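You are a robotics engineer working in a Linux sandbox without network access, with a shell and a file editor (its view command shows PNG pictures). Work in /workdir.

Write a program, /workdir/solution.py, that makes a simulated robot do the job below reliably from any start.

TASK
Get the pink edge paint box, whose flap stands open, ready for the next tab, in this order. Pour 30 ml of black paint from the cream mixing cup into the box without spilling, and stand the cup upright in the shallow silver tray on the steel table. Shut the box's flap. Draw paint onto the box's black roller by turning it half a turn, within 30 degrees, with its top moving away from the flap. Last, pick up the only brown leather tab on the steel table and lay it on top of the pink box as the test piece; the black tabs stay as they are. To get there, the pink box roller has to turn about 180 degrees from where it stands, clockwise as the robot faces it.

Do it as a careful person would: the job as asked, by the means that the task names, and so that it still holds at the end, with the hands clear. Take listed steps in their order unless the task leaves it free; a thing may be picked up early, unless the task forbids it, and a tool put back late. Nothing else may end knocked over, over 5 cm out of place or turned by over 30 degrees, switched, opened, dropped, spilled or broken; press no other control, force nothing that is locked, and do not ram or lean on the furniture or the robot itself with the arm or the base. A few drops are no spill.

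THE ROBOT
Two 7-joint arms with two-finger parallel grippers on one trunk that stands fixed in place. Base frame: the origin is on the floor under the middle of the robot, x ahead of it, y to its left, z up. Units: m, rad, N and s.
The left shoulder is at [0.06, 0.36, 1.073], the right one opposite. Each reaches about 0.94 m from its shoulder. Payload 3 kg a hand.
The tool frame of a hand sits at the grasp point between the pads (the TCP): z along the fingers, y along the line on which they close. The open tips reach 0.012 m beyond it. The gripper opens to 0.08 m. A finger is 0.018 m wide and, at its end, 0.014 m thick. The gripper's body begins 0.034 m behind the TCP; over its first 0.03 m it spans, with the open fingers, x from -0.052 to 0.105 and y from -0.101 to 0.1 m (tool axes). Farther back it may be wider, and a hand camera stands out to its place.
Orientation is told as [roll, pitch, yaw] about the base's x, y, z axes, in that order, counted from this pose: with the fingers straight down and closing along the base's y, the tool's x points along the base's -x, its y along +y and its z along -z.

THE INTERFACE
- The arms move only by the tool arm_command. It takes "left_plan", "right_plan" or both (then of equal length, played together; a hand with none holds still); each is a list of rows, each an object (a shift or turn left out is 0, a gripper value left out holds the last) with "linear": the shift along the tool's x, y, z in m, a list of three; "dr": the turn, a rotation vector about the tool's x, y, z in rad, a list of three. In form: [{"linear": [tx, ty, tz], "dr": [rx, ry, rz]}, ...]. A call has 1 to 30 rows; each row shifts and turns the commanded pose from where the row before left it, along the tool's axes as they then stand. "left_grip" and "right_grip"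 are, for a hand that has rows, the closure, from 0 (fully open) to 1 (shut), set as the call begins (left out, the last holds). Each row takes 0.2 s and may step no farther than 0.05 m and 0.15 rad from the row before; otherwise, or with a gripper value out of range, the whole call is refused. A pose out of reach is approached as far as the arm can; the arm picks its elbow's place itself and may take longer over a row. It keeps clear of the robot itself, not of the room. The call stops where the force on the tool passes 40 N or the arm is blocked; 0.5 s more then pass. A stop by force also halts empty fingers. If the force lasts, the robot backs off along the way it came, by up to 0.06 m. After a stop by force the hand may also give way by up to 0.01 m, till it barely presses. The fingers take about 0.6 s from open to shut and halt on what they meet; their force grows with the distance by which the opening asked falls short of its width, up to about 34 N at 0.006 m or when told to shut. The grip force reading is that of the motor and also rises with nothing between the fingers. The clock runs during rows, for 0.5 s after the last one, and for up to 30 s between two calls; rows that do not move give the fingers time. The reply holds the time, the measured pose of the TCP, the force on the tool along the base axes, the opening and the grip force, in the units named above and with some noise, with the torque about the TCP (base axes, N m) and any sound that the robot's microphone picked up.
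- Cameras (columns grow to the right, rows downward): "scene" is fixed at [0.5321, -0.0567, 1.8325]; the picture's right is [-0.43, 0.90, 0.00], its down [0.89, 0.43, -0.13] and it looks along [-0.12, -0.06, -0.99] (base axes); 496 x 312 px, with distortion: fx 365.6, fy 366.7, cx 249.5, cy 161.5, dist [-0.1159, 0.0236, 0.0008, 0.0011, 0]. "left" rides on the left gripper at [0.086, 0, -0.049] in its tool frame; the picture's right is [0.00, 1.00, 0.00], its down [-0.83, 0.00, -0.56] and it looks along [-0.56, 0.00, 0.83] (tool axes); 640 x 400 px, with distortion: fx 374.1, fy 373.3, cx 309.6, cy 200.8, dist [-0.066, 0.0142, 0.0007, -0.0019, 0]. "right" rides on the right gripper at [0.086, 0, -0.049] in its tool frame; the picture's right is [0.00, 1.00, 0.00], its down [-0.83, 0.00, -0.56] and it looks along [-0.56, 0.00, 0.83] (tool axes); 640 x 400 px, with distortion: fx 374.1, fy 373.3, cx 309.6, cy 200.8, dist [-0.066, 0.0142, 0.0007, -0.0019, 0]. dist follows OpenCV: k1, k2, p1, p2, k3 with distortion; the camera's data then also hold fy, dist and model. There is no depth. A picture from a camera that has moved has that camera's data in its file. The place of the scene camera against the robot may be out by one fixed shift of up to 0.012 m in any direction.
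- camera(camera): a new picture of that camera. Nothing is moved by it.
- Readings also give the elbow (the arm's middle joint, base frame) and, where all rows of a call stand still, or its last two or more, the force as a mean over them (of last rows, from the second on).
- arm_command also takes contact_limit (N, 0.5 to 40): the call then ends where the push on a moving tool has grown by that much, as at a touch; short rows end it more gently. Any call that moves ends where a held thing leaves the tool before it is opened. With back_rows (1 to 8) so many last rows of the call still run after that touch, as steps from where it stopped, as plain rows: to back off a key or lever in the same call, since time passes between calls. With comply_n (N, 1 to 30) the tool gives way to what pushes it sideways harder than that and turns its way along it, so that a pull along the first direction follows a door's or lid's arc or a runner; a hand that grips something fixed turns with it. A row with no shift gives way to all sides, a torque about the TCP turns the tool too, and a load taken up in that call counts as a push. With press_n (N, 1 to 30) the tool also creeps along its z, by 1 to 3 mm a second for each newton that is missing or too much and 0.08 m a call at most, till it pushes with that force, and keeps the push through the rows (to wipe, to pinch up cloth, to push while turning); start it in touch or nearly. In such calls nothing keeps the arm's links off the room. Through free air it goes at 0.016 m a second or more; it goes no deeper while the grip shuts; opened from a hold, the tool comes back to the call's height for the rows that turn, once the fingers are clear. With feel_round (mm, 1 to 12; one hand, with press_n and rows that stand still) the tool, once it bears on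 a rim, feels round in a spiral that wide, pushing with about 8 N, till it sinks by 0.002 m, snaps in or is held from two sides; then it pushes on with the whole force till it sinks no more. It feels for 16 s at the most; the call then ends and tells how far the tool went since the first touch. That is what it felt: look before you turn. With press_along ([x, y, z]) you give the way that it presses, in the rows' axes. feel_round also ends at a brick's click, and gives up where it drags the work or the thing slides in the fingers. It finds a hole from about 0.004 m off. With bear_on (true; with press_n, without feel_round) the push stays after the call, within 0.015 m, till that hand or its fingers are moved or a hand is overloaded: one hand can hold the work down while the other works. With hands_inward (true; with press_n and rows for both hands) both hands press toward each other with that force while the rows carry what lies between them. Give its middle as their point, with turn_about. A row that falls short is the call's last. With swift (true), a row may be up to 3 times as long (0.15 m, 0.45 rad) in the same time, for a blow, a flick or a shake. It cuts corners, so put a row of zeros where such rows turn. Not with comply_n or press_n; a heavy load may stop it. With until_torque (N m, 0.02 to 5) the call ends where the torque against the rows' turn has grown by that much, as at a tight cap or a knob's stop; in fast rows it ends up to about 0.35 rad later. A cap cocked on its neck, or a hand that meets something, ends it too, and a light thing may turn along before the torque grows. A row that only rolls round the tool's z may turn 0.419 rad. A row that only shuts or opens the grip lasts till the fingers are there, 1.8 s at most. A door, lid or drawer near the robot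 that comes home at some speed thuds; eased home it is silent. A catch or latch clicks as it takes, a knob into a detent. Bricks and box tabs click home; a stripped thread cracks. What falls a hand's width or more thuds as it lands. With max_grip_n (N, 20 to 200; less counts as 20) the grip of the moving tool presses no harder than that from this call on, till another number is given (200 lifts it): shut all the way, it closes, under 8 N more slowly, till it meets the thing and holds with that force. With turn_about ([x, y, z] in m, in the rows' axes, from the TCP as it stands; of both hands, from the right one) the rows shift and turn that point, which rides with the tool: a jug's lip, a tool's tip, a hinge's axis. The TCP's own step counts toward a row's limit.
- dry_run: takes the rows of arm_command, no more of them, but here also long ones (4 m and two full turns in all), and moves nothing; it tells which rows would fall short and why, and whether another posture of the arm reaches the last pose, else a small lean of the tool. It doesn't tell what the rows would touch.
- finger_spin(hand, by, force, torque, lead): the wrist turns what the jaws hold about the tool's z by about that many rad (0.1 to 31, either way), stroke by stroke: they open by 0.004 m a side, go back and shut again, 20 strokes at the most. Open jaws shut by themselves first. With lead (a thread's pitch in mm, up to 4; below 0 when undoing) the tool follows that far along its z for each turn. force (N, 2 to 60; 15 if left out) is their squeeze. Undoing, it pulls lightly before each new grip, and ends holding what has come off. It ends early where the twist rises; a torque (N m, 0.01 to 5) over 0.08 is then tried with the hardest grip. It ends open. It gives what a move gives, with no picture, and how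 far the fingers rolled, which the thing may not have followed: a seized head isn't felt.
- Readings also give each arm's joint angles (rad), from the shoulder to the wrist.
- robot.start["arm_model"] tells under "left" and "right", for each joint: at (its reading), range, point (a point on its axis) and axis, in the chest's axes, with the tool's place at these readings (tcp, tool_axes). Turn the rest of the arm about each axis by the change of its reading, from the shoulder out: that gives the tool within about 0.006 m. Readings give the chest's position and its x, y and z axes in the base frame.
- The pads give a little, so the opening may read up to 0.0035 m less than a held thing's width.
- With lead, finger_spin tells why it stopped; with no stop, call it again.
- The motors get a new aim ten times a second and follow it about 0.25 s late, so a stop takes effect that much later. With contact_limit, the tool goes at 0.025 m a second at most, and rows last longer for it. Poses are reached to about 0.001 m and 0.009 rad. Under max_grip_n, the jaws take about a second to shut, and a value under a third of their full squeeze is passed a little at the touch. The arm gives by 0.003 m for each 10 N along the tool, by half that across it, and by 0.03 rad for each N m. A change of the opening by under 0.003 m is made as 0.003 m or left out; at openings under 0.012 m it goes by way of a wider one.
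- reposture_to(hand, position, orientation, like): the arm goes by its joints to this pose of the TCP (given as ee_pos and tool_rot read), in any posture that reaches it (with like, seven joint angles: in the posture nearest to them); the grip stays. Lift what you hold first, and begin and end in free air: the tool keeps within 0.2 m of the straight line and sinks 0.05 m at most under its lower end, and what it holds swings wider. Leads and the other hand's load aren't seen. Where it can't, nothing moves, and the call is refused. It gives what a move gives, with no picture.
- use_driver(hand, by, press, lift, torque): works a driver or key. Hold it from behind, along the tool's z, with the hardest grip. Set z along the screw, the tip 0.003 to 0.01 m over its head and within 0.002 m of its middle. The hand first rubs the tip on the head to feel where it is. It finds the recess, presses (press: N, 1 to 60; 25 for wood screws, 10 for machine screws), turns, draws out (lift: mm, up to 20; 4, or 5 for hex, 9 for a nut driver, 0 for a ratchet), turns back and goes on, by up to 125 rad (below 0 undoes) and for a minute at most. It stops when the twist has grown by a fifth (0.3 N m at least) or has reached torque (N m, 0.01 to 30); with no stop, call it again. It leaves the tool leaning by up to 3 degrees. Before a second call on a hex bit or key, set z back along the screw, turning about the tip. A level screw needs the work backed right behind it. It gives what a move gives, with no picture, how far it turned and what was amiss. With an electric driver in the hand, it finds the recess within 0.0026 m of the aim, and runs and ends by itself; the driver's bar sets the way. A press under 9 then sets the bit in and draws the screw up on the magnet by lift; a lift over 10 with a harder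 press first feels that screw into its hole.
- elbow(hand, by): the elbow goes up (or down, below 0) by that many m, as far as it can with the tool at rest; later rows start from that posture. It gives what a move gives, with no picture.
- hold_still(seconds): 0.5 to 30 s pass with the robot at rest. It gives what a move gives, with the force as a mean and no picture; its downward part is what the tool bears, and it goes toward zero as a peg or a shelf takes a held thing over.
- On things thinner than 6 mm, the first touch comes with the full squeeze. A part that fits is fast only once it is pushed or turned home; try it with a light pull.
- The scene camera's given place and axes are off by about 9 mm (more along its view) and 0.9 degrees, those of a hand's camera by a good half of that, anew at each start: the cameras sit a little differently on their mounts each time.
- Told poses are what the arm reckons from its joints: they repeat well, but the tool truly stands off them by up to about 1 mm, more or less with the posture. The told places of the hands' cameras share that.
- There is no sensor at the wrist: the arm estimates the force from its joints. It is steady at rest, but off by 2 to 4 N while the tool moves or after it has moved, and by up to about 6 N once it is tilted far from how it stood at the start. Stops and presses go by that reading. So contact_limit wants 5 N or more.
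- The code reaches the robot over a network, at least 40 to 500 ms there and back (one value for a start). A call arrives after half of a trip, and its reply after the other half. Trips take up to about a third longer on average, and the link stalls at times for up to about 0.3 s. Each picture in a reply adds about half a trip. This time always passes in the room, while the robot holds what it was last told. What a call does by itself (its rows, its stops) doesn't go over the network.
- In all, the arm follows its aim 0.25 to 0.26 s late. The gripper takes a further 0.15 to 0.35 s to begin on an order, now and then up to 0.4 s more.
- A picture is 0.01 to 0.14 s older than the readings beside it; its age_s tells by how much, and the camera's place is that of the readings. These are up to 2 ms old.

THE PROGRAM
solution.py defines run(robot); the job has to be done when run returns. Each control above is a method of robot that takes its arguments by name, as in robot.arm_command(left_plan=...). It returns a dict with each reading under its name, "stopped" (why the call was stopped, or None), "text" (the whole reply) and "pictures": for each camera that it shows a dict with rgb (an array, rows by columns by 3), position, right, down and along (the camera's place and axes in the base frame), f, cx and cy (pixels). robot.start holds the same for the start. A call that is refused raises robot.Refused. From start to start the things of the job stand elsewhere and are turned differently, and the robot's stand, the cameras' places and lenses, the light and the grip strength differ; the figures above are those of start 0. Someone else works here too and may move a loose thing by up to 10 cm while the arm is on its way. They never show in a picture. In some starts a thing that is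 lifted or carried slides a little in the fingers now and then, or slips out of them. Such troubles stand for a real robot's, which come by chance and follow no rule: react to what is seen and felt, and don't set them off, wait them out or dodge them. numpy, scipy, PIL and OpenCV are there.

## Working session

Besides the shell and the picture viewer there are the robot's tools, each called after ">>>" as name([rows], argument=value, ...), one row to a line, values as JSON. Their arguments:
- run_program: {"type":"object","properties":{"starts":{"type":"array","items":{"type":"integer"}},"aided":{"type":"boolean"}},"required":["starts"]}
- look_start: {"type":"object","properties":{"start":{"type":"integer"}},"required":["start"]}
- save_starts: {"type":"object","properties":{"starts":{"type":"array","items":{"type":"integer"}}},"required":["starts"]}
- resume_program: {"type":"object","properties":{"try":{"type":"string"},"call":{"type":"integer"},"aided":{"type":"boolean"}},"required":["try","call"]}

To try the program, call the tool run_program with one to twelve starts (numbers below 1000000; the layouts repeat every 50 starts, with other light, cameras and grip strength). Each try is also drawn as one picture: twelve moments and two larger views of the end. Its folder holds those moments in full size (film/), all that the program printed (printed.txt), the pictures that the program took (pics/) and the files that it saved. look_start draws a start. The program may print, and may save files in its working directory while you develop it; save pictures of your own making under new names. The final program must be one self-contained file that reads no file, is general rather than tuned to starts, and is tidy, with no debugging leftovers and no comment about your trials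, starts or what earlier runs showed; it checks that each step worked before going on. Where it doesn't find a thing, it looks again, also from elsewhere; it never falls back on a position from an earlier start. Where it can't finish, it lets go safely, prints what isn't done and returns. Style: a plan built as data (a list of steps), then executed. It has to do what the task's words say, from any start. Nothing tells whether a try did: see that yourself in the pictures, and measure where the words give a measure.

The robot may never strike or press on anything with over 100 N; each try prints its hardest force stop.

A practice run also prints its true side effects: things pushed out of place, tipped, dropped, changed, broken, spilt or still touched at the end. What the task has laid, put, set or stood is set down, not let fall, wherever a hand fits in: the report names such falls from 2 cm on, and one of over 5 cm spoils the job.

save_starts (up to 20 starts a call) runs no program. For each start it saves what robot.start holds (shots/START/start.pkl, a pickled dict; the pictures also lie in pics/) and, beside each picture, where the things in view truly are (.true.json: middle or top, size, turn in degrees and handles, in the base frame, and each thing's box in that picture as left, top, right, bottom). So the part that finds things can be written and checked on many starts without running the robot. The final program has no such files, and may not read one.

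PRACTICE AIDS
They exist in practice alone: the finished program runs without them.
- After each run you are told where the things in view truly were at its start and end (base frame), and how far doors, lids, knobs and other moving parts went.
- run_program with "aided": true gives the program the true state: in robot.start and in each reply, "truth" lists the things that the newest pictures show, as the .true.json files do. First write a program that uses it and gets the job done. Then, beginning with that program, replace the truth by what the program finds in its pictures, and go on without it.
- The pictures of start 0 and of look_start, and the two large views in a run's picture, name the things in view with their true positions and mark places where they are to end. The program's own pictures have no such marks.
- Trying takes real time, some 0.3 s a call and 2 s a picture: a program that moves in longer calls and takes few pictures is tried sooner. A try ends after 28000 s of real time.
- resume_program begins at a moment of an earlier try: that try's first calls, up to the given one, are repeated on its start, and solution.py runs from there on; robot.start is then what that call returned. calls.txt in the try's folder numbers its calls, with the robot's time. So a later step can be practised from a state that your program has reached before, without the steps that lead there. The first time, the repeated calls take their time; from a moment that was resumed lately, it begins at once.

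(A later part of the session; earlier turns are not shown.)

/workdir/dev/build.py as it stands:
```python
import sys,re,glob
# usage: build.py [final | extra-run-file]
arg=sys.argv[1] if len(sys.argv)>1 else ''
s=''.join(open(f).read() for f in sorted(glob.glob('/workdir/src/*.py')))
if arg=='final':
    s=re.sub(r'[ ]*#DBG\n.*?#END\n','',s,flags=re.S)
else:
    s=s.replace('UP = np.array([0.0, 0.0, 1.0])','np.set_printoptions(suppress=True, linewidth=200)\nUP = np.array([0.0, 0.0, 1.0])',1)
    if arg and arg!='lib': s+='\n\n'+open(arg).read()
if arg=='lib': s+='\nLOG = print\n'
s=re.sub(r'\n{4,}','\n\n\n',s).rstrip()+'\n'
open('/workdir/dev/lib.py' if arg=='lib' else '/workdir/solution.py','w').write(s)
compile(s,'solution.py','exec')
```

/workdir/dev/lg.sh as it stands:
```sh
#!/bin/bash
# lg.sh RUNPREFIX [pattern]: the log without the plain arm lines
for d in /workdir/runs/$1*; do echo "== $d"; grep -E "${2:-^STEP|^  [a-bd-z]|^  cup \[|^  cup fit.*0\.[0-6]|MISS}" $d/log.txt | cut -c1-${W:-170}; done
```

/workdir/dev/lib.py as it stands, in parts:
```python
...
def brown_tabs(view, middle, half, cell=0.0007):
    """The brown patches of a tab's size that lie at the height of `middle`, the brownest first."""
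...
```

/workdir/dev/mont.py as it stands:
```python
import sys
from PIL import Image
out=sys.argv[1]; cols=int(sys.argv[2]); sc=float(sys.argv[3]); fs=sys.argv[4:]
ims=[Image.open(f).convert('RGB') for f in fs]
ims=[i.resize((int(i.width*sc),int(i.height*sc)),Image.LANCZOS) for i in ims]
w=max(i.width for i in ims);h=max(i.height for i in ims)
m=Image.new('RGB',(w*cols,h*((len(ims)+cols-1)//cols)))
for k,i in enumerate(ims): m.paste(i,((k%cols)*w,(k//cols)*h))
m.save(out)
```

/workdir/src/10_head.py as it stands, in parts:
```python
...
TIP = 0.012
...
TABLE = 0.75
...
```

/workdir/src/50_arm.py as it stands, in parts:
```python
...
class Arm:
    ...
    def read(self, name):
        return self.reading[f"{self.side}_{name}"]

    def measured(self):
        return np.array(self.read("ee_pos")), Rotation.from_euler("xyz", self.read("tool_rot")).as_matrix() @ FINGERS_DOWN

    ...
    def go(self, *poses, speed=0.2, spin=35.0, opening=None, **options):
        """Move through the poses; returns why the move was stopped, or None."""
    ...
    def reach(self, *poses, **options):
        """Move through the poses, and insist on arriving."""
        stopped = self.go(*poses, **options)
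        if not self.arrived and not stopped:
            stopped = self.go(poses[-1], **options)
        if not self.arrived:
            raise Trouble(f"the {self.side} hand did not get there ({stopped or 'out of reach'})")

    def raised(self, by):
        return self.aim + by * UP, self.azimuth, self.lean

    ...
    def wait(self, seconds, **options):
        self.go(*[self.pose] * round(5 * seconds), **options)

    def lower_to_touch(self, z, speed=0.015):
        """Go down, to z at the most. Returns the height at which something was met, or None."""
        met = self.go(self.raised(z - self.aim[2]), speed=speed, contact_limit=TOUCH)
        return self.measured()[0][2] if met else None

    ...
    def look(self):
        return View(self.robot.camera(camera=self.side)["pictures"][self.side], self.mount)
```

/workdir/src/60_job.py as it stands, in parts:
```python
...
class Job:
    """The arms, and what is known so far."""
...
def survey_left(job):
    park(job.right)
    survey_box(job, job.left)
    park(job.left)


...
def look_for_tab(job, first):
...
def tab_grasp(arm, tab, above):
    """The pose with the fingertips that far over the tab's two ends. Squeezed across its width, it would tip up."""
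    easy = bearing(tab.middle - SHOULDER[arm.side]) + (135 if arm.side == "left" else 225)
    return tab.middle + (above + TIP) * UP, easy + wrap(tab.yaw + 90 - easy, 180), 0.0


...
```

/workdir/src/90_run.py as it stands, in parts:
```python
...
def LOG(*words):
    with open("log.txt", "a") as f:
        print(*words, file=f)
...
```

>>> run_program(starts=[18,44,1,2,34,21,24,16], aided=true)

```text
start 18: the program ran to its end; ended at 210 s after 125 calls; force stops 0; side effects: none; picture: runs/020_start18/film.png
truly, at the start (base frame, m): mixing cup middle [0.552, -0.252, 0.795], turned 5.0 degrees; edge paint box middle [0.26, -0.194, 0.788], turned -95.0 degrees; drying tray middle [0.835, -0.236, 0.758], turned 163.0 degrees; pink paint box flap middle [0.26, -0.195, 0.838], turned to 115.0 degrees (shut 0.0, open 115.0); pink box roller middle [0.258, -0.224, 0.794], turned to 0.0 degrees (shut 0.0, open 360.0); leather tab middle [0.279, 0.332, 0.751], turned 95.0 degrees; leather tab middle [0.527, -0.015, 0.762], turned 18.0 degrees; leather tab middle [0.539, -0.011, 0.761], turned 20.0 degrees; leather tab middle [0.541, -0.027, 0.759], turned -39.0 degrees; leather tab middle [0.561, -0.031, 0.762], turned -12.0 degrees; leather tab middle [0.552, -0.004, 0.76], turned -21.0 degrees; leather tab middle [0.539, 0.019, 0.759], turned -7.0 degrees; leather tab middle [0.511, 0.001, 0.757], turned -78.0 degrees; leather tab middle [0.547, -0.015, 0.757], turned 45.0 degrees; leather tab middle [0.518, -0.039, 0.757], turned 41.0 degrees; leather tab middle [0.514, -0.033, 0.755], turned -33.0 degrees
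truly, at the end (base frame, m): mixing cup middle [0.806, -0.242, 0.797], turned 15.0 degrees; edge paint box middle [0.261, -0.194, 0.788], turned -95.0 degrees; drying tray middle [0.835, -0.236, 0.758], turned 163.0 degrees; pink paint box flap middle [0.264, -0.152, 0.807], turned to -0.0 degrees (shut 0.0, open 115.0); pink box roller middle [0.258, -0.224, 0.794], turned to 164.9 degrees (shut 0.0, open 360.0); leather tab middle [0.264, -0.161, 0.809], turned -5.0 degrees
truly, parts that move: pink paint box flap turns from 0 (shut) to 115 (open) degrees: 115 at the start, -0 to 115 on the way, -0 at the end; pink box roller turns from 0 (shut) to 360 (open) degrees: 0 at the start, 0 to 165.7 on the way, 164.9 at the end
Poured 31.4 ml.
Turned the roller by 179 degrees.
Done.

start 44: the program ran to its end; ended at 202 s after 114 calls; force stops 0; side effects: none; picture: runs/020_start44/film.png
truly, at the start (base frame, m): mixing cup middle [0.425, -0.247, 0.795], turned 19.0 degrees; edge paint box middle [0.26, -0.194, 0.788], turned -95.0 degrees; drying tray middle [0.791, -0.176, 0.758], turned -9.0 degrees; pink paint box flap middle [0.26, -0.195, 0.838], turned to 115.0 degrees (shut 0.0, open 115.0); pink box roller middle [0.258, -0.224, 0.794], turned to 0.0 degrees (shut 0.0, open 360.0); leather tab middle [0.32, 0.251, 0.751], turned -80.0 degrees; leather tab middle [0.419, 0.042, 0.758], turned 1.0 degrees; leather tab middle [0.409, 0.023, 0.757], turned 5.0 degrees; leather tab middle [0.416, 0.032, 0.756], turned -33.0 degrees; leather tab middle [0.445, 0.03, 0.758], turned -39.0 degrees; leather tab middle [0.408, 0.001, 0.758], turned -36.0 degrees; leather tab middle [0.414, 0.005, 0.757], turned 11.0 degrees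; leather tab middle [0.378, -0.017, 0.761], turned 74.0 degrees; leather tab middle [0.416, 0.026, 0.754], turned 3.0 degrees; leather tab middle [0.42, 0.008, 0.755], turned -1.0 degrees; leather tab middle [0.382, 0.03, 0.754], turned 33.0 degrees
truly, at the end (base frame, m): mixing cup middle [0.768, -0.185, 0.797], turned 28.0 degrees; edge paint box middle [0.261, -0.194, 0.788], turned -95.0 degrees; drying tray middle [0.791, -0.176, 0.758], turned -9.0 degrees; pink paint box flap middle [0.264, -0.152, 0.807], turned to -0.0 degrees (shut 0.0, open 115.0); pink box roller middle [0.258, -0.224, 0.794], turned to 154.7 degrees (shut 0.0, open 360.0); leather tab middle [0.263, -0.161, 0.809], turned 175.0 degrees; wiping rag middle [0.336, 0.143, 0.76], its own corners [[0.257, 0.187, 0.759], [0.262, 0.091, 0.762], [0.41, 0.07, 0.757], [0.402, 0.163, 0.76]], 39% lying open; leather tab middle [0.539, 0.077, 0.758], turned -51.0 degrees
truly, parts that move: pink paint box flap turns from 0 (shut) to 115 (open) degrees: 115 at the start, -0 to 115 on the way, -0 at the end; pink box roller turns from 0 (shut) to 360 (open) degrees: 0 at the start, 0 to 155.2 on the way, 154.7 at the end
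Poured 30.9 ml.
Turned the roller by 173 degrees.
Done.

start 1: the program ran to its end; ended at 216 s after 114 calls; force stops 1, the hardest at 40 N; side effects: none; picture: runs/020_start1/film.png
truly, at the start (base frame, m): mixing cup middle [0.521, -0.254, 0.795], turned 64.0 degrees; edge paint box middle [0.36, -0.194, 0.788], turned -95.0 degrees; drying tray middle [0.921, -0.191, 0.758], turned -2.0 degrees; pink paint box flap middle [0.36, -0.195, 0.838], turned to 115.0 degrees (shut 0.0, open 115.0); pink box roller middle [0.358, -0.224, 0.794], turned to 0.0 degrees (shut 0.0, open 360.0); leather tab middle [0.447, 0.014, 0.753], turned -79.0 degrees; leather tab middle [0.478, -0.017, 0.761], turned 74.0 degrees; leather tab middle [0.439, 0.028, 0.751], turned -40.0 degrees; leather tab middle [0.462, -0.042, 0.761], turned -64.0 degrees; leather tab middle [0.37, 0.003, 0.751], turned -68.0 degrees; leather tab middle [0.441, -0.044, 0.758], turned 54.0 degrees; leather tab middle [0.47, 0.025, 0.752], turned 75.0 degrees; leather tab middle [0.482, 0.03, 0.754], turned 33.0 degrees; leather tab middle [0.485, -0.04, 0.763], turned 6.0 degrees; leather tab middle [0.465, 0.002, 0.751], turned -96.0 degrees; leather tab middle [0.488, -0.025, 0.759], turned -56.0 degrees
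truly, at the end (base frame, m): mixing cup middle [0.899, -0.205, 0.797], turned 74.0 degrees; edge paint box middle [0.361, -0.194, 0.788], turned -95.0 degrees; drying tray middle [0.921, -0.191, 0.758], turned -3.0 degrees; pink paint box flap middle [0.364, -0.153, 0.807], turned to -0.0 degrees (shut 0.0, open 115.0); pink box roller middle [0.358, -0.224, 0.794], turned to 174.6 degrees (shut 0.0, open 360.0); leather tab middle [0.364, -0.163, 0.809], turned -5.0 degrees; wiping rag middle [0.436, 0.143, 0.76], its own corners [[0.357, 0.187, 0.759], [0.362, 0.091, 0.762], [0.51, 0.07, 0.757], [0.502, 0.163, 0.76]], 39% lying open
truly, parts that move: pink paint box flap turns from 0 (shut) to 115 (open) degrees: 115 at the start, -0 to 115 on the way, -0 at the end; pink box roller turns from 0 (shut) to 360 (open) degrees: 0 at the start, 0 to 175.1 on the way, 174.6 at the end
Poured 28.7 ml.
Turned the roller by 173 degrees.
Done.

start 2: the program ran to its end; ended at 240 s after 140 calls; force stops 0; side effects: none; picture: runs/020_start2/film.png
truly, at the start (base frame, m): mixing cup middle [0.556, -0.136, 0.795], turned 88.0 degrees; edge paint box middle [0.41, -0.094, 0.788], turned -95.0 degrees; drying tray middle [0.75, -0.145, 0.758], turned 0.0 degrees; pink paint box flap middle [0.41, -0.095, 0.838], turned to 115.0 degrees (shut 0.0, open 115.0); pink box roller middle [0.408, -0.124, 0.794], turned to 0.0 degrees (shut 0.0, open 360.0); leather tab middle [0.491, 0.347, 0.751], turned -144.0 degrees; leather tab middle [0.534, -0.064, 0.753], turned -30.0 degrees; round bamboo stand middle [0.424, -0.099, 0.759], turned -90.0 degrees; leather tab middle [0.641, -0.057, 0.764], turned 36.0 degrees; leather tab middle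 [0.642, -0.063, 0.76], turned 22.0 degrees; leather tab middle [0.523, -0.046, 0.759], turned -12.0 degrees; leather tab middle [0.51, -0.044, 0.761], turned 11.0 degrees; leather tab middle [0.61, -0.057, 0.754], turned 63.0 degrees; leather tab middle [0.543, -0.047, 0.754], turned -25.0 degrees; leather tab middle [0.52, -0.053, 0.753], turned 18.0 degrees; leather tab middle [0.589, -0.055, 0.751], turned -28.0 degrees
truly, at the end (base frame, m): mixing cup middle [0.73, -0.161, 0.797], turned 100.0 degrees; edge paint box middle [0.412, -0.094, 0.788], turned -95.0 degrees; drying tray middle [0.75, -0.145, 0.758], turned 0.0 degrees; pink paint box flap middle [0.415, -0.052, 0.807], turned to -0.0 degrees (shut 0.0, open 115.0); pink box roller middle [0.409, -0.124, 0.794], turned to 181.5 degrees (shut 0.0, open 360.0); leather tab middle [0.415, -0.061, 0.809], turned 176.0 degrees; wiping rag middle [0.486, 0.243, 0.76], its own corners [[0.407, 0.287, 0.759], [0.412, 0.191, 0.762], [0.56, 0.17, 0.757], [0.552, 0.263, 0.76]], 39% lying open; leather tab middle [0.549, 0.176, 0.751], turned -45.0 degrees; leather tab middle [0.489, 0.127, 0.751], turned -40.0 degrees; leather tab middle [0.569, 0.142, 0.758], turned 1.0 degrees; leather tab middle [0.532, 0.13, 0.754], turned 33.0 degrees; leather tab middle [0.52, 0.125, 0.752], turned 75.0 degrees; leather tab middle [0.497, 0.114, 0.753], turned -79.0 degrees; leather tab middle [0.566, 0.132, 0.756], turned -33.0 degrees; leather tab middle [0.396, 0.114, 0.751], turned -66.0 degrees; leather tab middle [0.559, 0.123, 0.757], turned 5.0 degrees
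truly, parts that move: pink paint box flap turns from 0 (shut) to 115 (open) degrees: 115 at the start, -0 to 115 on the way, -0 at the end; pink box roller turns from 0 (shut) to 360 (open) degrees: 0 at the start, 0 to 182.2 on the way, 181.5 at the end
Poured 30.0 ml.
Turned the roller by 179 degrees.
Trying to lay the brown tab on the box: the left hand did not get there (stopped in row 11 (left hand): the held thing left the tool; the commanded pose is now the measured one).
Done.

start 34: the program ran to its end; ended at 319 s after 162 calls; force stops 0; side effects: brown tab was dropped, not set down; leather tab was let fall 6 cm into its place; picture: runs/020_start34/film.png
truly, at the start (base frame, m): mixing cup middle [0.609, -0.253, 0.795], turned -85.0 degrees; edge paint box middle [0.46, -0.194, 0.788], turned -95.0 degrees; drying tray middle [0.8, -0.245, 0.758], turned 0.0 degrees; pink paint box flap middle [0.46, -0.195, 0.838], turned to 115.0 degrees (shut 0.0, open 115.0); pink box roller middle [0.458, -0.224, 0.794], turned to 0.0 degrees (shut 0.0, open 360.0); leather tab middle [0.577, 0.29, 0.751], turned 159.0 degrees; wiping rag middle [0.536, 0.143, 0.76], its own corners [[0.457, 0.187, 0.759], [0.462, 0.091, 0.762], [0.61, 0.07, 0.757], [0.602, 0.163, 0.76]], 39% lying open; leather tab middle [0.619, 0.042, 0.758], turned 1.0 degrees; leather tab middle [0.672, 0.04, 0.758], turned -68.0 degrees; leather tab middle [0.599, 0.076, 0.751], turned -45.0 degrees; leather tab middle [0.645, 0.03, 0.758], turned -39.0 degrees; leather tab middle [0.661, 0.04, 0.756], turned 33.0 degrees; leather tab middle [0.739, 0.077, 0.758], turned -51.0 degrees; leather tab middle [0.626, 0.047, 0.753], turned 3.0 degrees; leather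 tab middle [0.722, 0.063, 0.756], turned -4.0 degrees; leather tab middle [0.616, 0.032, 0.756], turned -33.0 degrees
truly, at the end (base frame, m): mixing cup middle [0.774, -0.258, 0.797], turned -76.0 degrees; edge paint box middle [0.461, -0.195, 0.788], turned -95.0 degrees; drying tray middle [0.8, -0.245, 0.758], turned 0.0 degrees; pink paint box flap middle [0.465, -0.154, 0.807], turned to -0.0 degrees (shut 0.0, open 115.0); pink box roller middle [0.458, -0.225, 0.794], turned to 177.9 degrees (shut 0.0, open 360.0); leather tab middle [0.473, -0.054, 0.751], turned 118.0 degrees; wiping rag middle [0.536, 0.143, 0.76], its own corners [[0.457, 0.187, 0.759], [0.462, 0.091, 0.762], [0.61, 0.07, 0.757], [0.602, 0.163, 0.76]], 39% lying open; round bamboo stand middle [0.474, -0.199, 0.759], turned -90.0 degrees
truly, parts that move: pink paint box flap turns from 0 (shut) to 115 (open) degrees: 115 at the start, -0 to 115 on the way, -0 at the end; pink box roller turns from 0 (shut) to 360 (open) degrees: 0 at the start, 0 to 180.8 on the way, 177.9 at the end
Poured 31.9 ml.
Turned the roller by 179 degrees.
Trying to lay the brown tab on the box: the left hand did not get there (stopped in row 12 (left hand): the held thing left the tool; the commanded pose is now the measured one).
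Trying to lay the brown tab on the box: the tab is not in the fingers.
Trying to lay the brown tab on the box: the tab is not in the fingers.
Trying to lay the brown tab on the box: the tab is not in the fingers.
Trying to lay the brown tab on the box: the tab is not in the fingers.
Not done: lay the brown tab on the box.

start 21: the program ran to its end; ended at 189 s after 114 calls; force stops 0; side effects: none; picture: runs/020_start21/film.png
truly, at the start (base frame, m): mixing cup middle [0.612, -0.133, 0.795], turned 84.0 degrees; edge paint box middle [0.46, -0.094, 0.788], turned -95.0 degrees; drying tray middle [0.8, -0.145, 0.758], turned 0.0 degrees; pink paint box flap middle [0.46, -0.095, 0.838], turned to 115.0 degrees (shut 0.0, open 115.0); pink box roller middle [0.458, -0.124, 0.794], turned to 0.0 degrees (shut 0.0, open 360.0); leather tab middle [0.482, 0.322, 0.751], turned 33.0 degrees; leather tab middle [0.539, 0.127, 0.751], turned -40.0 degrees; leather tab middle [0.547, 0.114, 0.753], turned -79.0 degrees; leather tab middle [0.47, 0.103, 0.751], turned -68.0 degrees; leather tab middle [0.447, 0.114, 0.751], turned -66.0 degrees; leather tab middle [0.578, 0.083, 0.761], turned 74.0 degrees; leather tab middle [0.57, 0.125, 0.752], turned 75.0 degrees; wiping rag middle [0.536, 0.243, 0.76], its own corners [[0.457, 0.287, 0.759], [0.462, 0.191, 0.762], [0.61, 0.17, 0.757], [0.602, 0.263, 0.76]], 39% lying open; leather tab middle [0.582, 0.13, 0.754], turned 33.0 degrees; leather tab middle [0.562, 0.058, 0.761], turned -64.0 degrees; leather tab middle [0.541, 0.055, 0.758], turned 54.0 degrees
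truly, at the end (base frame, m): mixing cup middle [0.779, -0.161, 0.797], turned 100.0 degrees; edge paint box middle [0.462, -0.094, 0.788], turned -95.0 degrees; drying tray middle [0.8, -0.145, 0.758], turned 0.0 degrees; pink paint box flap middle [0.465, -0.052, 0.807], turned to -0.0 degrees (shut 0.0, open 115.0); pink box roller middle [0.459, -0.124, 0.794], turned to 166.3 degrees (shut 0.0, open 360.0); leather tab middle [0.465, -0.062, 0.809], turned -5.0 degrees; wiping rag middle [0.536, 0.243, 0.76], its own corners [[0.458, 0.288, 0.76], [0.462, 0.191, 0.762], [0.61, 0.169, 0.757], [0.602, 0.263, 0.76]], 39% lying open; leather tab middle [0.599, 0.175, 0.751], turned -45.0 degrees; leather tab middle [0.447, 0.114, 0.751], turned -66.0 degrees; leather tab middle [0.539, 0.127, 0.751], turned -40.0 degrees; leather tab middle [0.424, 0.107, 0.751], turned -88.0 degrees; leather tab middle [0.47, 0.103, 0.751], turned -68.0 degrees; leather tab middle [0.547, 0.114, 0.753], turned -79.0 degrees; leather tab middle [0.582, 0.13, 0.754], turned 33.0 degrees; leather tab middle [0.57, 0.125, 0.752], turned 75.0 degrees; leather tab middle [0.619, 0.142, 0.758], turned 1.0 degrees
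truly, parts that move: pink paint box flap turns from 0 (shut) to 115 (open) degrees: 115 at the start, -0 to 115 on the way, -0 at the end; pink box roller turns from 0 (shut) to 360 (open) degrees: 0 at the start, 0 to 166.4 on the way, 166.3 at the end
Poured 32.6 ml.
Turned the roller by 176 degrees.
Done.

start 24: the program ran to its end; ended at 194 s after 114 calls; force stops 0; side effects: none; picture: runs/020_start24/film.png
truly, at the start (base frame, m): mixing cup middle [0.783, -0.19, 0.795], turned -60.0 degrees; edge paint box middle [0.46, -0.144, 0.788], turned -95.0 degrees; drying tray middle [0.932, -0.143, 0.758], turned -89.0 degrees; pink paint box flap middle [0.46, -0.145, 0.838], turned to 115.0 degrees (shut 0.0, open 115.0); pink box roller middle [0.458, -0.174, 0.794], turned to 0.0 degrees (shut 0.0, open 360.0); leather tab middle [0.619, 0.092, 0.758], turned 1.0 degrees; leather tab middle [0.645, 0.08, 0.758], turned -39.0 degrees; leather tab middle [0.672, 0.09, 0.758], turned -68.0 degrees; leather tab middle [0.616, 0.082, 0.756], turned -33.0 degrees; leather tab middle [0.661, 0.09, 0.756], turned 33.0 degrees; leather tab middle [0.599, 0.126, 0.751], turned -45.0 degrees; leather tab middle [0.626, 0.097, 0.753], turned 3.0 degrees; leather tab middle [0.609, 0.073, 0.757], turned 5.0 degrees; leather tab middle [0.662, 0.094, 0.752], turned 7.0 degrees; leather tab middle [0.616, 0.076, 0.754], turned 3.0 degrees; leather tab middle [0.694, 0.098, 0.754], turned 14.0 degrees
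truly, at the end (base frame, m): mixing cup middle [0.923, -0.166, 0.797], turned -50.0 degrees; edge paint box middle [0.461, -0.144, 0.788], turned -95.0 degrees; drying tray middle [0.932, -0.143, 0.758], turned -89.0 degrees; pink paint box flap middle [0.464, -0.102, 0.807], turned to -0.0 degrees (shut 0.0, open 115.0); pink box roller middle [0.458, -0.174, 0.794], turned to 178.1 degrees (shut 0.0, open 360.0); leather tab middle [0.464, -0.113, 0.809], turned -5.0 degrees; wiping rag middle [0.536, 0.193, 0.76], its own corners [[0.457, 0.237, 0.759], [0.462, 0.141, 0.762], [0.61, 0.12, 0.757], [0.602, 0.213, 0.76]], 39% lying open; leather tab middle [0.599, 0.126, 0.751], turned -45.0 degrees
truly, parts that move: pink paint box flap turns from 0 (shut) to 115 (open) degrees: 115 at the start, -0 to 115 on the way, -0 at the end; pink box roller turns from 0 (shut) to 360 (open) degrees: 0 at the start, 0 to 178.5 on the way, 178.1 at the end
Poured 30.6 ml.
Turned the roller by 172 degrees.
Done.

start 16: the program ran to its end; ended at 231 s after 140 calls; force stops 0; side effects: none; picture: runs/020_start16/film.png
truly, at the start (base frame, m): mixing cup middle [0.606, -0.215, 0.795], turned 45.0 degrees; edge paint box middle [0.41, -0.144, 0.788], turned -95.0 degrees; drying tray middle [0.92, -0.16, 0.758], turned 123.0 degrees; pink paint box flap middle [0.41, -0.145, 0.838], turned to 115.0 degrees (shut 0.0, open 115.0); pink box roller middle [0.408, -0.174, 0.794], turned to 0.0 degrees (shut 0.0, open 360.0); leather tab middle [0.596, 0.24, 0.751], turned 160.0 degrees; leather tab middle [0.396, 0.064, 0.751], turned -66.0 degrees; leather tab middle [0.42, 0.053, 0.751], turned -68.0 degrees; leather tab middle [0.374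, 0.057, 0.751], turned -88.0 degrees; leather tab middle [0.471, -0.025, 0.76], turned -30.0 degrees; leather tab middle [0.491, 0.006, 0.758], turned 54.0 degrees; leather tab middle [0.39, -0.018, 0.751], turned -58.0 degrees; leather tab middle [0.512, 0.008, 0.761], turned -64.0 degrees; leather tab middle [0.476, -0.002, 0.754], turned 37.0 degrees; leather tab middle [0.497, 0.064, 0.753], turned -79.0 degrees; leather tab middle [0.489, 0.078, 0.751], turned -40.0 degrees
truly, at the end (base frame, m): mixing cup middle [0.896, -0.148, 0.797], turned 54.0 degrees; edge paint box middle [0.411, -0.144, 0.788], turned -95.0 degrees; drying tray middle [0.92, -0.16, 0.758], turned 123.0 degrees; pink paint box flap middle [0.414, -0.102, 0.807], turned to -0.0 degrees (shut 0.0, open 115.0); pink box roller middle [0.408, -0.174, 0.794], turned to 184.3 degrees (shut 0.0, open 360.0); leather tab middle [0.413, -0.112, 0.809], turned 175.0 degrees; wiping rag middle [0.519, 0.2, 0.76], its own corners [[0.454, 0.263, 0.759], [0.434, 0.169, 0.762], [0.573, 0.112, 0.756], [0.589, 0.203, 0.76]], 40% lying open; leather tab middle [0.551, 0.122, 0.751], turned -47.0 degrees; leather tab middle [0.489, 0.078, 0.751], turned -40.0 degrees
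truly, parts that move: pink paint box flap turns from 0 (shut) to 115 (open) degrees: 115 at the start, -0 to 115 on the way, -0 at the end; pink box roller turns from 0 (shut) to 360 (open) degrees: 0 at the start, 0 to 185.7 on the way, 184.3 at the end
Poured 30.6 ml.
Turned the roller by 179 degrees.
Trying to lay the brown tab on the box: the tab is not in the fingers.
Trying to lay the brown tab on the box: the tab is not in the fingers.
Done.
```

```bash
cd /workdir && for s in 2 34 16; do W=200 dev/lg.sh 020_start$s/ "^  tab |^  lay|^  laid|MISS stopped.*held|UNW" ; done; for s in 44 21; do W=120 dev/lg.sh 020_start$s/ "^  roller|box again"; done; grep -h "40 N\|passed" runs/020_start1/log.txt | cut -c1-260
```

```text
== /workdir/runs/020_start2/calls.txt
== /workdir/runs/020_start2/film
== /workdir/runs/020_start2/film.png
== /workdir/runs/020_start2/log.txt
== /workdir/runs/020_start2/pics
== /workdir/runs/020_start2/printed.txt
== /workdir/runs/020_start2/solution.py
== /workdir/runs/020_start34/calls.txt
== /workdir/runs/020_start34/film
== /workdir/runs/020_start34/film.png
== /workdir/runs/020_start34/log.txt
== /workdir/runs/020_start34/pics
== /workdir/runs/020_start34/printed.txt
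== /workdir/runs/020_start34/solution.py
== /workdir/runs/020_start16/calls.txt
== /workdir/runs/020_start16/film
== /workdir/runs/020_start16/film.png
== /workdir/runs/020_start16/log.txt
== /workdir/runs/020_start16/pics
== /workdir/runs/020_start16/printed.txt
== /workdir/runs/020_start16/solution.py
== /workdir/runs/020_start44/calls.txt
== /workdir/runs/020_start44/film
== /workdir/runs/020_start44/film.png
== /workdir/runs/020_start44/log.txt
== /workdir/runs/020_start44/pics
== /workdir/runs/020_start44/printed.txt
== /workdir/runs/020_start44/solution.py
== /workdir/runs/020_start21/calls.txt
== /workdir/runs/020_start21/film
== /workdir/runs/020_start21/film.png
== /workdir/runs/020_start21/log.txt
== /workdir/runs/020_start21/pics
== /workdir/runs/020_start21/printed.txt
== /workdir/runs/020_start21/solution.py
l t=189.6 [0.3357 0.2219 0.758 ] az 187 ln 0.0 err [-0.1 -0.   4.4] 0.1 F [-0.5, 0.6, 0.2] op 0.0433 q [ 0.41  0.27 -0.1   2.91 -0.62 -0.04  1.06] MISS stopped in row 8 (left hand): the force on the tool passed its limit at 40 N (the readingsgrep: /workdir/runs/020_start2/calls.txt/log.txt: Not a directory
grep: /workdir/runs/020_start2/film/log.txt: No such file or directory
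grep: /workdir/runs/020_start2/film.png/log.txt: Not a directory
grep: /workdir/runs/020_start2/log.txt/log.txt: Not a directory
grep: /workdir/runs/020_start2/pics/log.txt: No such file or directory
grep: /workdir/runs/020_start2/printed.txt/log.txt: Not a directory
grep: /workdir/runs/020_start2/solution.py/log.txt: Not a directory
grep: /workdir/runs/020_start34/calls.txt/log.txt: Not a directory
grep: /workdir/runs/020_start34/film/log.txt: No such file or directory
grep: /workdir/runs/020_start34/film.png/log.txt: Not a directory
grep: /workdir/runs/020_start34/log.txt/log.txt: Not a directory
grep: /workdir/runs/020_start34/pics/log.txt: No such file or directory
grep: /workdir/runs/020_start34/printed.txt/log.txt: Not a directory
grep: /workdir/runs/020_start34/solution.py/log.txt: Not a directory
grep: /workdir/runs/020_start16/calls.txt/log.txt: Not a directory
grep: /workdir/runs/020_start16/film/log.txt: No such file or directory
grep: /workdir/runs/020_start16/film.png/log.txt: Not a directory
grep: /workdir/runs/020_start16/log.txt/log.txt: Not a directory
grep: /workdir/runs/020_start16/pics/log.txt: No such file or directory
grep: /workdir/runs/020_start16/printed.txt/log.txt: Not a directory
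grep: /workdir/runs/020_start16/solution.py/log.txt: Not a directory
grep: /workdir/runs/020_start44/calls.txt/log.txt: Not a directory
grep: /workdir/runs/020_start44/film/log.txt: No such file or directory
grep: /workdir/runs/020_start44/film.png/log.txt: Not a directory
grep: /workdir/runs/020_start44/log.txt/log.txt: Not a directory
grep: /workdir/runs/020_start44/pics/log.txt: No such file or directory
grep: /workdir/runs/020_start44/printed.txt/log.txt: Not a directory
grep: /workdir/runs/020_start44/solution.py/log.txt: Not a directory
grep: /workdir/runs/020_start21/calls.txt/log.txt: Not a directory
grep: /workdir/runs/020_start21/film/log.txt: No such file or directory
grep: /workdir/runs/020_start21/film.png/log.txt: Not a directory
grep: /workdir/runs/020_start21/log.txt/log.txt: Not a directory
grep: /workdir/runs/020_start21/pics/log.txt: No such file or directory
grep: /workdir/runs/020_start21/printed.txt/log.txt: Not a directory
grep: /workdir/runs/020_start21/solution.py/log.txt: Not a directory
```

```bash
cd /workdir && cat > dev/lg.sh <<'E'
#!/bin/bash
# lg.sh RUN "starts or *" pattern
for s in $2; do [ "$s" = all ] && s='*'; for d in /workdir/runs/$1_start$s; do echo "== $(basename $d)"; grep -E "$3" $d/log.txt | sed -E 's/ q \[[^]]*\]//; s/ +/ /g' | cut -c1-${W:-170}; done; done
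E
W=150 dev/lg.sh 020 "2 34 16" "^  tab |^  lay|^  laid|MISS stopped.*held|UNW"; W=120 dev/lg.sh 020 "44 21" "^  roller|box again"
```

```text
== 020_start2
 tab [0.4908 0.3482 0.752 ] -144 TRUE err [-0.2 1.2 1. ] yaw -144.0 tilt 0
 tab met 0.7625 opening 0.0299 TRUE err [-1.2 0.5 -3.6] yaw -145.0 tilt 11
l t=207.3 [0.4232 0.0557 0.82 ] az 85 ln 0.0 err [ 1.7 6.8 -0.7] 0.7 F [0.8, 1.2, 0.4] op 0.0 MISS stopped in row 11 (left hand): the held thing left 
 tab [0.413 0.0994 0.752 ] -175 TRUE err [-0. -0.6 -1. ] yaw -174.0 tilt 0
 tab met 0.7642 opening 0.0305 TRUE err [-0.1 0.4 -0.3] yaw -174.0 tilt 0
 laying at [ 0.4142 -0.0609 0.8205] opening 0.0305
 laid TRUE err [0.3 0.7 1. ] yaw 176.0 tilt 0
== 020_start34
 tab [0.5778 0.2906 0.752 ] 159 TRUE err [0.8 0.6 1. ] yaw 159.0 tilt 0
 tab met 0.7624 opening 0.0301 TRUE err [ 0.7 1.4 -4. ] yaw 159.0 tilt 9
l t=231.5 [ 0.473 -0.0444 0.82 ] az 85 ln 0.0 err [-1.8 0. 0.1] 0.4 F [0.7, -0.5, 0.7] op 0.0 MISS stopped in row 12 (left hand): the held thing left 
 tab [ 0.4737 -0.0536 0.752 ] 119 TRUE err [0.7 0.4 1. ] yaw 118.0 tilt 0
 tab met stopped in row 1 (left hand): the force on the tool changed by as much as was asked; the commanded pose now lies on the row's line, as far al
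 tab [ 0.4736 -0.0535 0.752 ] 119 TRUE err [0.6 0.5 1. ] yaw 118.0 tilt 0
 tab met stopped in row 1 (left hand): the force on the tool changed by as much as was asked; the commanded pose now lies on the row's line, as far al
 tab [ 0.4738 -0.0538 0.752 ] 119 TRUE err [0.8 0.2 1. ] yaw 118.0 tilt 0
 tab met stopped in row 1 (left hand): the force on the tool changed by as much as was asked; the commanded pose now lies on the row's line, as far al
 tab [ 0.4738 -0.0537 0.752 ] 119 TRUE err [0.8 0.3 1. ] yaw 118.0 tilt 0
 tab met stopped in row 1 (left hand): the force on the tool changed by as much as was asked; the commanded pose now lies on the row's line, as far al
== 020_start16
 tab [0.5958 0.2411 0.752 ] 160 TRUE err [-0.2 1.1 1. ] yaw 160.0 tilt 0
 tab met 0.7674 opening 0.0 TRUE err [-11.2 2.7 33.7] yaw 165.0 tilt 0
 tab [0.607 0.2403 0.752 ] 166 TRUE err [-0. 1.3 1. ] yaw 165.0 tilt 0
 tab met 0.7676 opening 0.0 TRUE err [-16.6 2.6 33.5] yaw 149.0 tilt 0
 tab [0.6235 0.2391 0.752 ] 150 TRUE err [0.5 1.1 1. ] yaw 149.0 tilt 0
 tab met 0.7623 opening 0.0301 TRUE err [ 0.4 1.5 -3.6] yaw 150.0 tilt 8
 laying at [ 0.4143 -0.1114 0.8203] opening 0.0301
 laid TRUE err [0.3 1.3 1. ] yaw 175.0 tilt 0
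== 020_start44
 box again [ 0.2591 -0.1941 0.808 ] -4.4 fit 0.91 TRUE err [-0.9 -0.1 20. ] yaw -95.0 tilt 0
 box again [ 0.2591 -0.1941 0.808 ] -4.4 fit 0.91 TRUE err [-0.9 -0.1 20. ] yaw -95.0 tilt 0
 box again [ 0.2599 -0.1941 0.808 ] -4.3 fit 0.80 TRUE err [-0.1 -0.1 20. ] yaw -95.0 tilt 0
 box again [ 0.26 -0.1936 0.808 ] -4.5 fit 0.89 TRUE err [-1. 0.4 20. ] yaw -95.0 tilt 0
 roller met 0.825 rolled 42.9 TRUE 43.0
 roller met 0.825 rolled 88.6 TRUE 87.1
 roller met 0.8251 rolled 130.9 TRUE 120.9
 roller met 0.8251 rolled 173.4 TRUE 154.7
 box again [ 0.2603 -0.1937 0.808 ] -4.6 fit 0.93 TRUE err [-0.7 0.3 20. ] yaw -95.0 tilt 0
 box again [ 0.2581 -0.1948 0.808 ] -4.1 fit 0.90 TRUE err [-2.9 -0.8 20. ] yaw -95.0 tilt 0
== 020_start21
 box again [ 0.461 -0.0956 0.808 ] -4.6 fit 0.92 TRUE err [ 1. -1.6 20. ] yaw -95.0 tilt 0
 box again [ 0.461 -0.0956 0.808 ] -4.6 fit 0.91 TRUE err [ 1. -1.6 20. ] yaw -95.0 tilt 0
 box again [ 0.4614 -0.0952 0.808 ] -4.3 fit 0.81 TRUE err [ 1.4 -1.2 20. ] yaw -95.0 tilt 0
 box again [ 0.4613 -0.0952 0.808 ] -4.5 fit 0.84 TRUE err [ 0.3 -1.2 20. ] yaw -95.0 tilt 0
 roller met 0.8257 rolled 44.4 TRUE 38.9
 roller met 0.8256 rolled 88.2 TRUE 80.8
 roller met 0.8259 rolled 133.4 TRUE 121.9
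 roller met 0.8257 rolled 176.0 TRUE 166.1
 box again [ 0.4617 -0.0951 0.808 ] -4.5 fit 0.93 TRUE err [ 0.7 -1.1 20. ] yaw -95.0 tilt 0
 box again [ 0.4582 -0.0973 0.808 ] -4.1 fit 0.90 TRUE err [-2.8 -3.3 20. ] yaw -95.0 tilt 0
```

```bash
cd /workdir && cat runs/017_start9/printed.txt | cut -c1-330; ls runs/020_start16/pics/*left.png | tail -8; ls runs/020_start34/pics/*left.png | tail -11; W=130 dev/lg.sh 020 "21 34 18" "^  poured|^  tilt|^  held"
```

```text
V0 dz -0.0004 op 0.0156 grip 200 cross 0 met 0.7627 z 0.7626 F [-1.3, 2.0, 5.2] -> op 0.016 gf 0.2 | 0.016 0.016 0.016 0.016 0.016 0.016 0.016 0.016 0.016 0.016TRUE err [-1.1  1.2  8. ] yaw 128.0 tilt 0
V1 dz -0.0004 op 0.0152 grip 200 cross 0 met 0.7626 z 0.7626 F [1.2, 0.9, 0.2] -> op 0.0154 gf 2.7 | 0.0154 0.0154 0.0154 0.0154 0.015 0.015 0.015 0.015 0.015 0.015TRUE err [-14.7   1.3   7.9] yaw 124.0 tilt 0
V2 dz -0.0004 op 0 grip 20 cross 1 met 0.7627 z 0.7629 F [0.0, -0.1, 0.7] -> op 0.0304 gf 20.1 | 0.0304 0.0304 0.0304 0.0304 0.0304 0.0304 0.0304 0.0304 0.0304 0.0304TRUE err [ 1.2  1.  -3.6] yaw 124.0 tilt 2
V3 dz -0.0004 op 0.0302 grip 200 cross 1 met 0.7627 z 0.7627 F [0.3, 0.9, 0.9] -> op 0.0349 gf 0.0 | 0.0352 0.0352 0.0352 0.0352 0.0352 0.0352 0.0352 0.0352 0.0352 0.0352TRUE err [0.8 0.9 7.5] yaw 125.0 tilt 0
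V4 dz -0.0004 op 0.0148 grip 200 cross 0 met 0.7626 z 0.7626 F [-0.1, 1.7, 0.8] -> op 0.0147 gf 9.7 | 0.0147 0.0147 0.0147 0.0147 0.0147 0.0147 0.0147 0.0147 0.0147 0.0147TRUE err [-0.3  1.1 -2.7] yaw 124.0 tilt 15
runs/020_start16/pics/118_left.png
runs/020_start16/pics/120_left.png
runs/020_start16/pics/122_left.png
runs/020_start16/pics/133_left.png
runs/020_start16/pics/135_left.png
runs/020_start16/pics/145_left.png
runs/020_start16/pics/148_left.png
runs/020_start16/pics/165_left.png
runs/020_start34/pics/135_left.png
runs/020_start34/pics/138_left.png
runs/020_start34/pics/149_left.png
runs/020_start34/pics/151_left.png
runs/020_start34/pics/153_left.png
runs/020_start34/pics/163_left.png
runs/020_start34/pics/165_left.png
runs/020_start34/pics/174_left.png
runs/020_start34/pics/176_left.png
runs/020_start34/pics/185_left.png
runs/020_start34/pics/188_left.png
== 020_start21
 held [ 7.7 -0.6 -8.7] lean 34.82 side -0.41 depth 55.81 ml 79.98 TRUE err [-1. -0.1 1. ] yaw 83.0 tilt 0
 held [ 7.6 -0.4 -8.8] lean 35.09 side -0.18 depth 56.20 ml 78.91 TRUE err [-1.3 0.6 0.9] yaw 84.0 tilt 0
 tilt 67.43 onset 60.64 TRUE err [-0.2 -0.4 1.3] yaw 87.0 tilt 67
 held [ 7.8 -0.4 -8.8] lean 34.74 side -0.23 depth 64.53 ml 56.70 TRUE err [-1.7 -0.1 0.6] yaw 84.0 tilt 0
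 poured 22.21 of 78.9, wanted 24.00, lag 1.92
 tilt 69.27 onset 65.51 TRUE err [-1.3 0.7 3.4] yaw 90.0 tilt 70
 held [10.8 -0.6 -7.4] lean 34.96 side -1.64 depth 68.56 ml 46.33 TRUE err [-1.8 0. -0.3] yaw 89.0 tilt 1
 poured 32.58 of 78.9, wanted 30.00, lag 1.29
 held [10.5 0.2 -6.9] lean 35.07 side -1.40 depth 68.28 ml 47.05 TRUE err [-1.4 -0.9 -0. ] yaw 100.0 tilt 1
== 020_start34
 held [ 6.8 0.2 -9.1] lean 34.96 side -0.01 depth 55.80 ml 80.01 TRUE err [-0.3 -0.3 0.3] yaw -86.0 tilt 0
 held [ 6.9 0.1 -8.8] lean 35.02 side -0.02 depth 55.96 ml 79.56 TRUE err [-0.5 -0.2 0.4] yaw -85.0 tilt 0
 tilt 67.28 onset 60.50 TRUE err [0.4 0.2 0.4] yaw -89.0 tilt 67
 held [ 7.2 0.1 -9.1] lean 34.90 side 0.08 depth 64.44 ml 56.91 TRUE err [-0.6 0.2 0.8] yaw -85.0 tilt 0
 poured 22.65 of 79.6, wanted 24.00, lag 1.81
 tilt 69.01 onset 65.46 TRUE err [0.3 0.4 1.3] yaw -90.0 tilt 69
 held [ 7.4 -0.3 -9.4] lean 34.36 side 0.05 depth 66.07 ml 52.69 TRUE err [-0.2 0.2 0.8] yaw -85.0 tilt 1
 poured 26.86 of 79.6, wanted 30.00, lag 2.56
 tilt 69.76 onset 66.45 TRUE err [1. 0.7 1. ] yaw -90.0 tilt 70
 held [ 7.5 -0.1 -9. ] lean 33.92 side 0.04 depth 68.05 ml 47.64 TRUE err [-0.4 0.2 0.4] yaw -86.0 tilt 1
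 poured 31.92 of 79.6, wanted 30.00, lag 2.10
 held [ 7.3 0. -9.4] lean 33.93 side -0.08 depth 68.59 ml 46.26 TRUE err [-1. -0. 0.6] yaw -76.0 tilt 1
== 020_start18
 held [ 6.7 -0.3 -8.9] lean 34.21 side -0.35 depth 55.93 ml 79.63 TRUE err [-1.1 -0.1 0.4] yaw 5.0 tilt 0
 held [ 7. -0.4 -9. ] lean 34.64 side -0.25 depth 55.82 ml 79.94 TRUE err [-0.4 0.4 -0.2] yaw 5.0 tilt 1
 tilt 67.19 onset 60.42 TRUE err [-0.9 -0. 0.4] yaw 29.0 tilt 67
 held [ 7.5 -0.4 -8.7] lean 34.33 side -0.16 depth 64.52 ml 56.70 TRUE err [-0.5 0.6 0.1] yaw 5.0 tilt 0
 poured 23.24 of 79.9, wanted 24.00, lag 1.68
 tilt 68.78 onset 65.51 TRUE err [-0.4 0.7 0.6] yaw 31.0 tilt 69
 held [ 7.5 -0.2 -9.1] lean 33.93 side -0.29 depth 67.69 ml 48.55 TRUE err [-1. 1. -0.] yaw 5.0 tilt 0
 poured 31.38 of 79.9, wanted 30.00, lag 1.34
 held [ 7.1 -0. -8.2] lean 34.11 side -0.02 depth 67.48 ml 49.10 TRUE err [-0.8 -0.1 -0.9] yaw 14.0 tilt 0
```

```bash
cd /workdir && python dev/mont.py /tmp/m.png 2 1 runs/020_start16/pics/122_left.png runs/020_start16/pics/135_left.png runs/020_start34/pics/149_left.png runs/020_start34/pics/153_left.png
```

```text
(no output)
```

View /tmp/m.png

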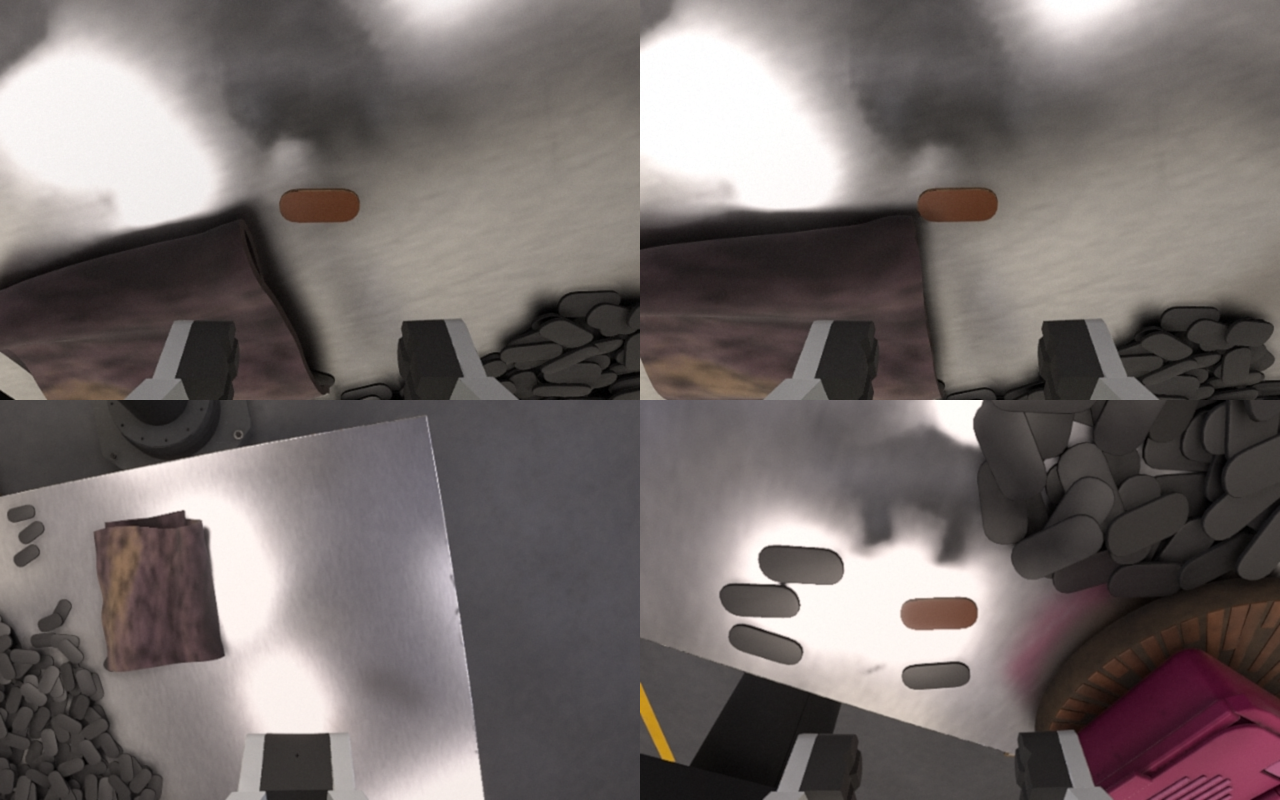

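```bash
cd /workdir && cat > dev/x_pinch.py <<'E'
def st(job, arm):
    t = [t for t in arm.reading['truth'] if t['name'] == 'leather tab']
    p, ax = arm.measured()
    t = min(t, key=lambda t: np.linalg.norm(np.array(t['centre']) - p))
    d = 1000 * ax.T @ (np.array(t['centre']) - p)
    return f"[{1000*arm.read('opening'):.1f} x{d[0]:.0f} h{12 - d[2]:.0f} t{t['tilt']}]"

def run(robot):
    job = Job(robot); arm = job.left
    survey_left(job)
    tab = look_for_tab(job, [])
    for n, (dz, op, grip, cross) in enumerate(VARIANTS):
        wide = 0.027 + .016 * cross
        arm.reach(tab_grasp(arm, tab, 0.06), opening=wide, max_grip_n=grip)
        seen = brown_tabs(arm.look(), tab.middle, 0.12)
        tab = seen[0] if seen else look_for_tab(job, [tab.middle])
        g = replace(tab, yaw=tab.yaw + 90 * (1 - cross))
        arm.reach(tab_grasp(arm, g, 0.06), tab_grasp(arm, g, 0.003), speed=0.08)
        met = arm.lower_to_touch(TABLE + TIP - 0.004, speed=0.005)
        arm.go(arm.raised(dz))
        out = f"V{n} dz {dz} op {op} g{grip} c{cross} z {arm.read('ee_pos')[2]} "
        arm.wait(0.2, opening=op); out += st(job, arm)
        arm.wait(0.2); out += st(job, arm)
        arm.wait(0.2); out += st(job, arm) + f" gf {arm.read('gripper_force')} |"
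        arm.go(arm.raised(0.008), speed=0.02); out += st(job, arm)
        cv2.imwrite(f'v{n}a.png', arm.look().rgb[..., ::-1].astype(np.uint8))
        p = arm.pose; last = ''
        for k in range(8):
            s = arm.go((p[0] + [0.0, 0.03, 0.02], p[1] + 12, 0.0), p, speed=0.15) if k > 1 else arm.wait(2)
            if st(job, arm) != last: out += f" {k}" + st(job, arm)
            last = st(job, arm)
            if s or arm.read('opening') < .009: out += ' LOST'; break
        LOG('V', out)
        arm.go(p); arm.go(arm.raised(-0.007 * ('LOST' not in out)), speed=.02); arm.wait(1.0, opening=wide); arm.go(arm.raised(.02))
        if 'LOST' in out: tab = look_for_tab(job, [tab.middle])

VARIANTS = [(.0001, 0, 20, 1), (.0001, 0, 20, 1), (.0005, 0, 20, 1), (.0005, 0, 20, 1), (.0001, 0.0304, 200, 1), (.0001, 0.0300, 200, 1), (.0001, 0, 200, 1)]
E
python dev/build.py dev/x_pinch.py; python - <<'E'
import cv2,numpy as np
a=[cv2.resize(cv2.imread(f'/workdir/runs/017_start9/v{k}a.png')[290:400,190:430],None,fx=4,fy=4,interpolation=cv2.INTER_CUBIC) for k in (2,4)]
cv2.imwrite('/tmp/m.png',np.vstack(a))
E
```

```text
(no output)
```

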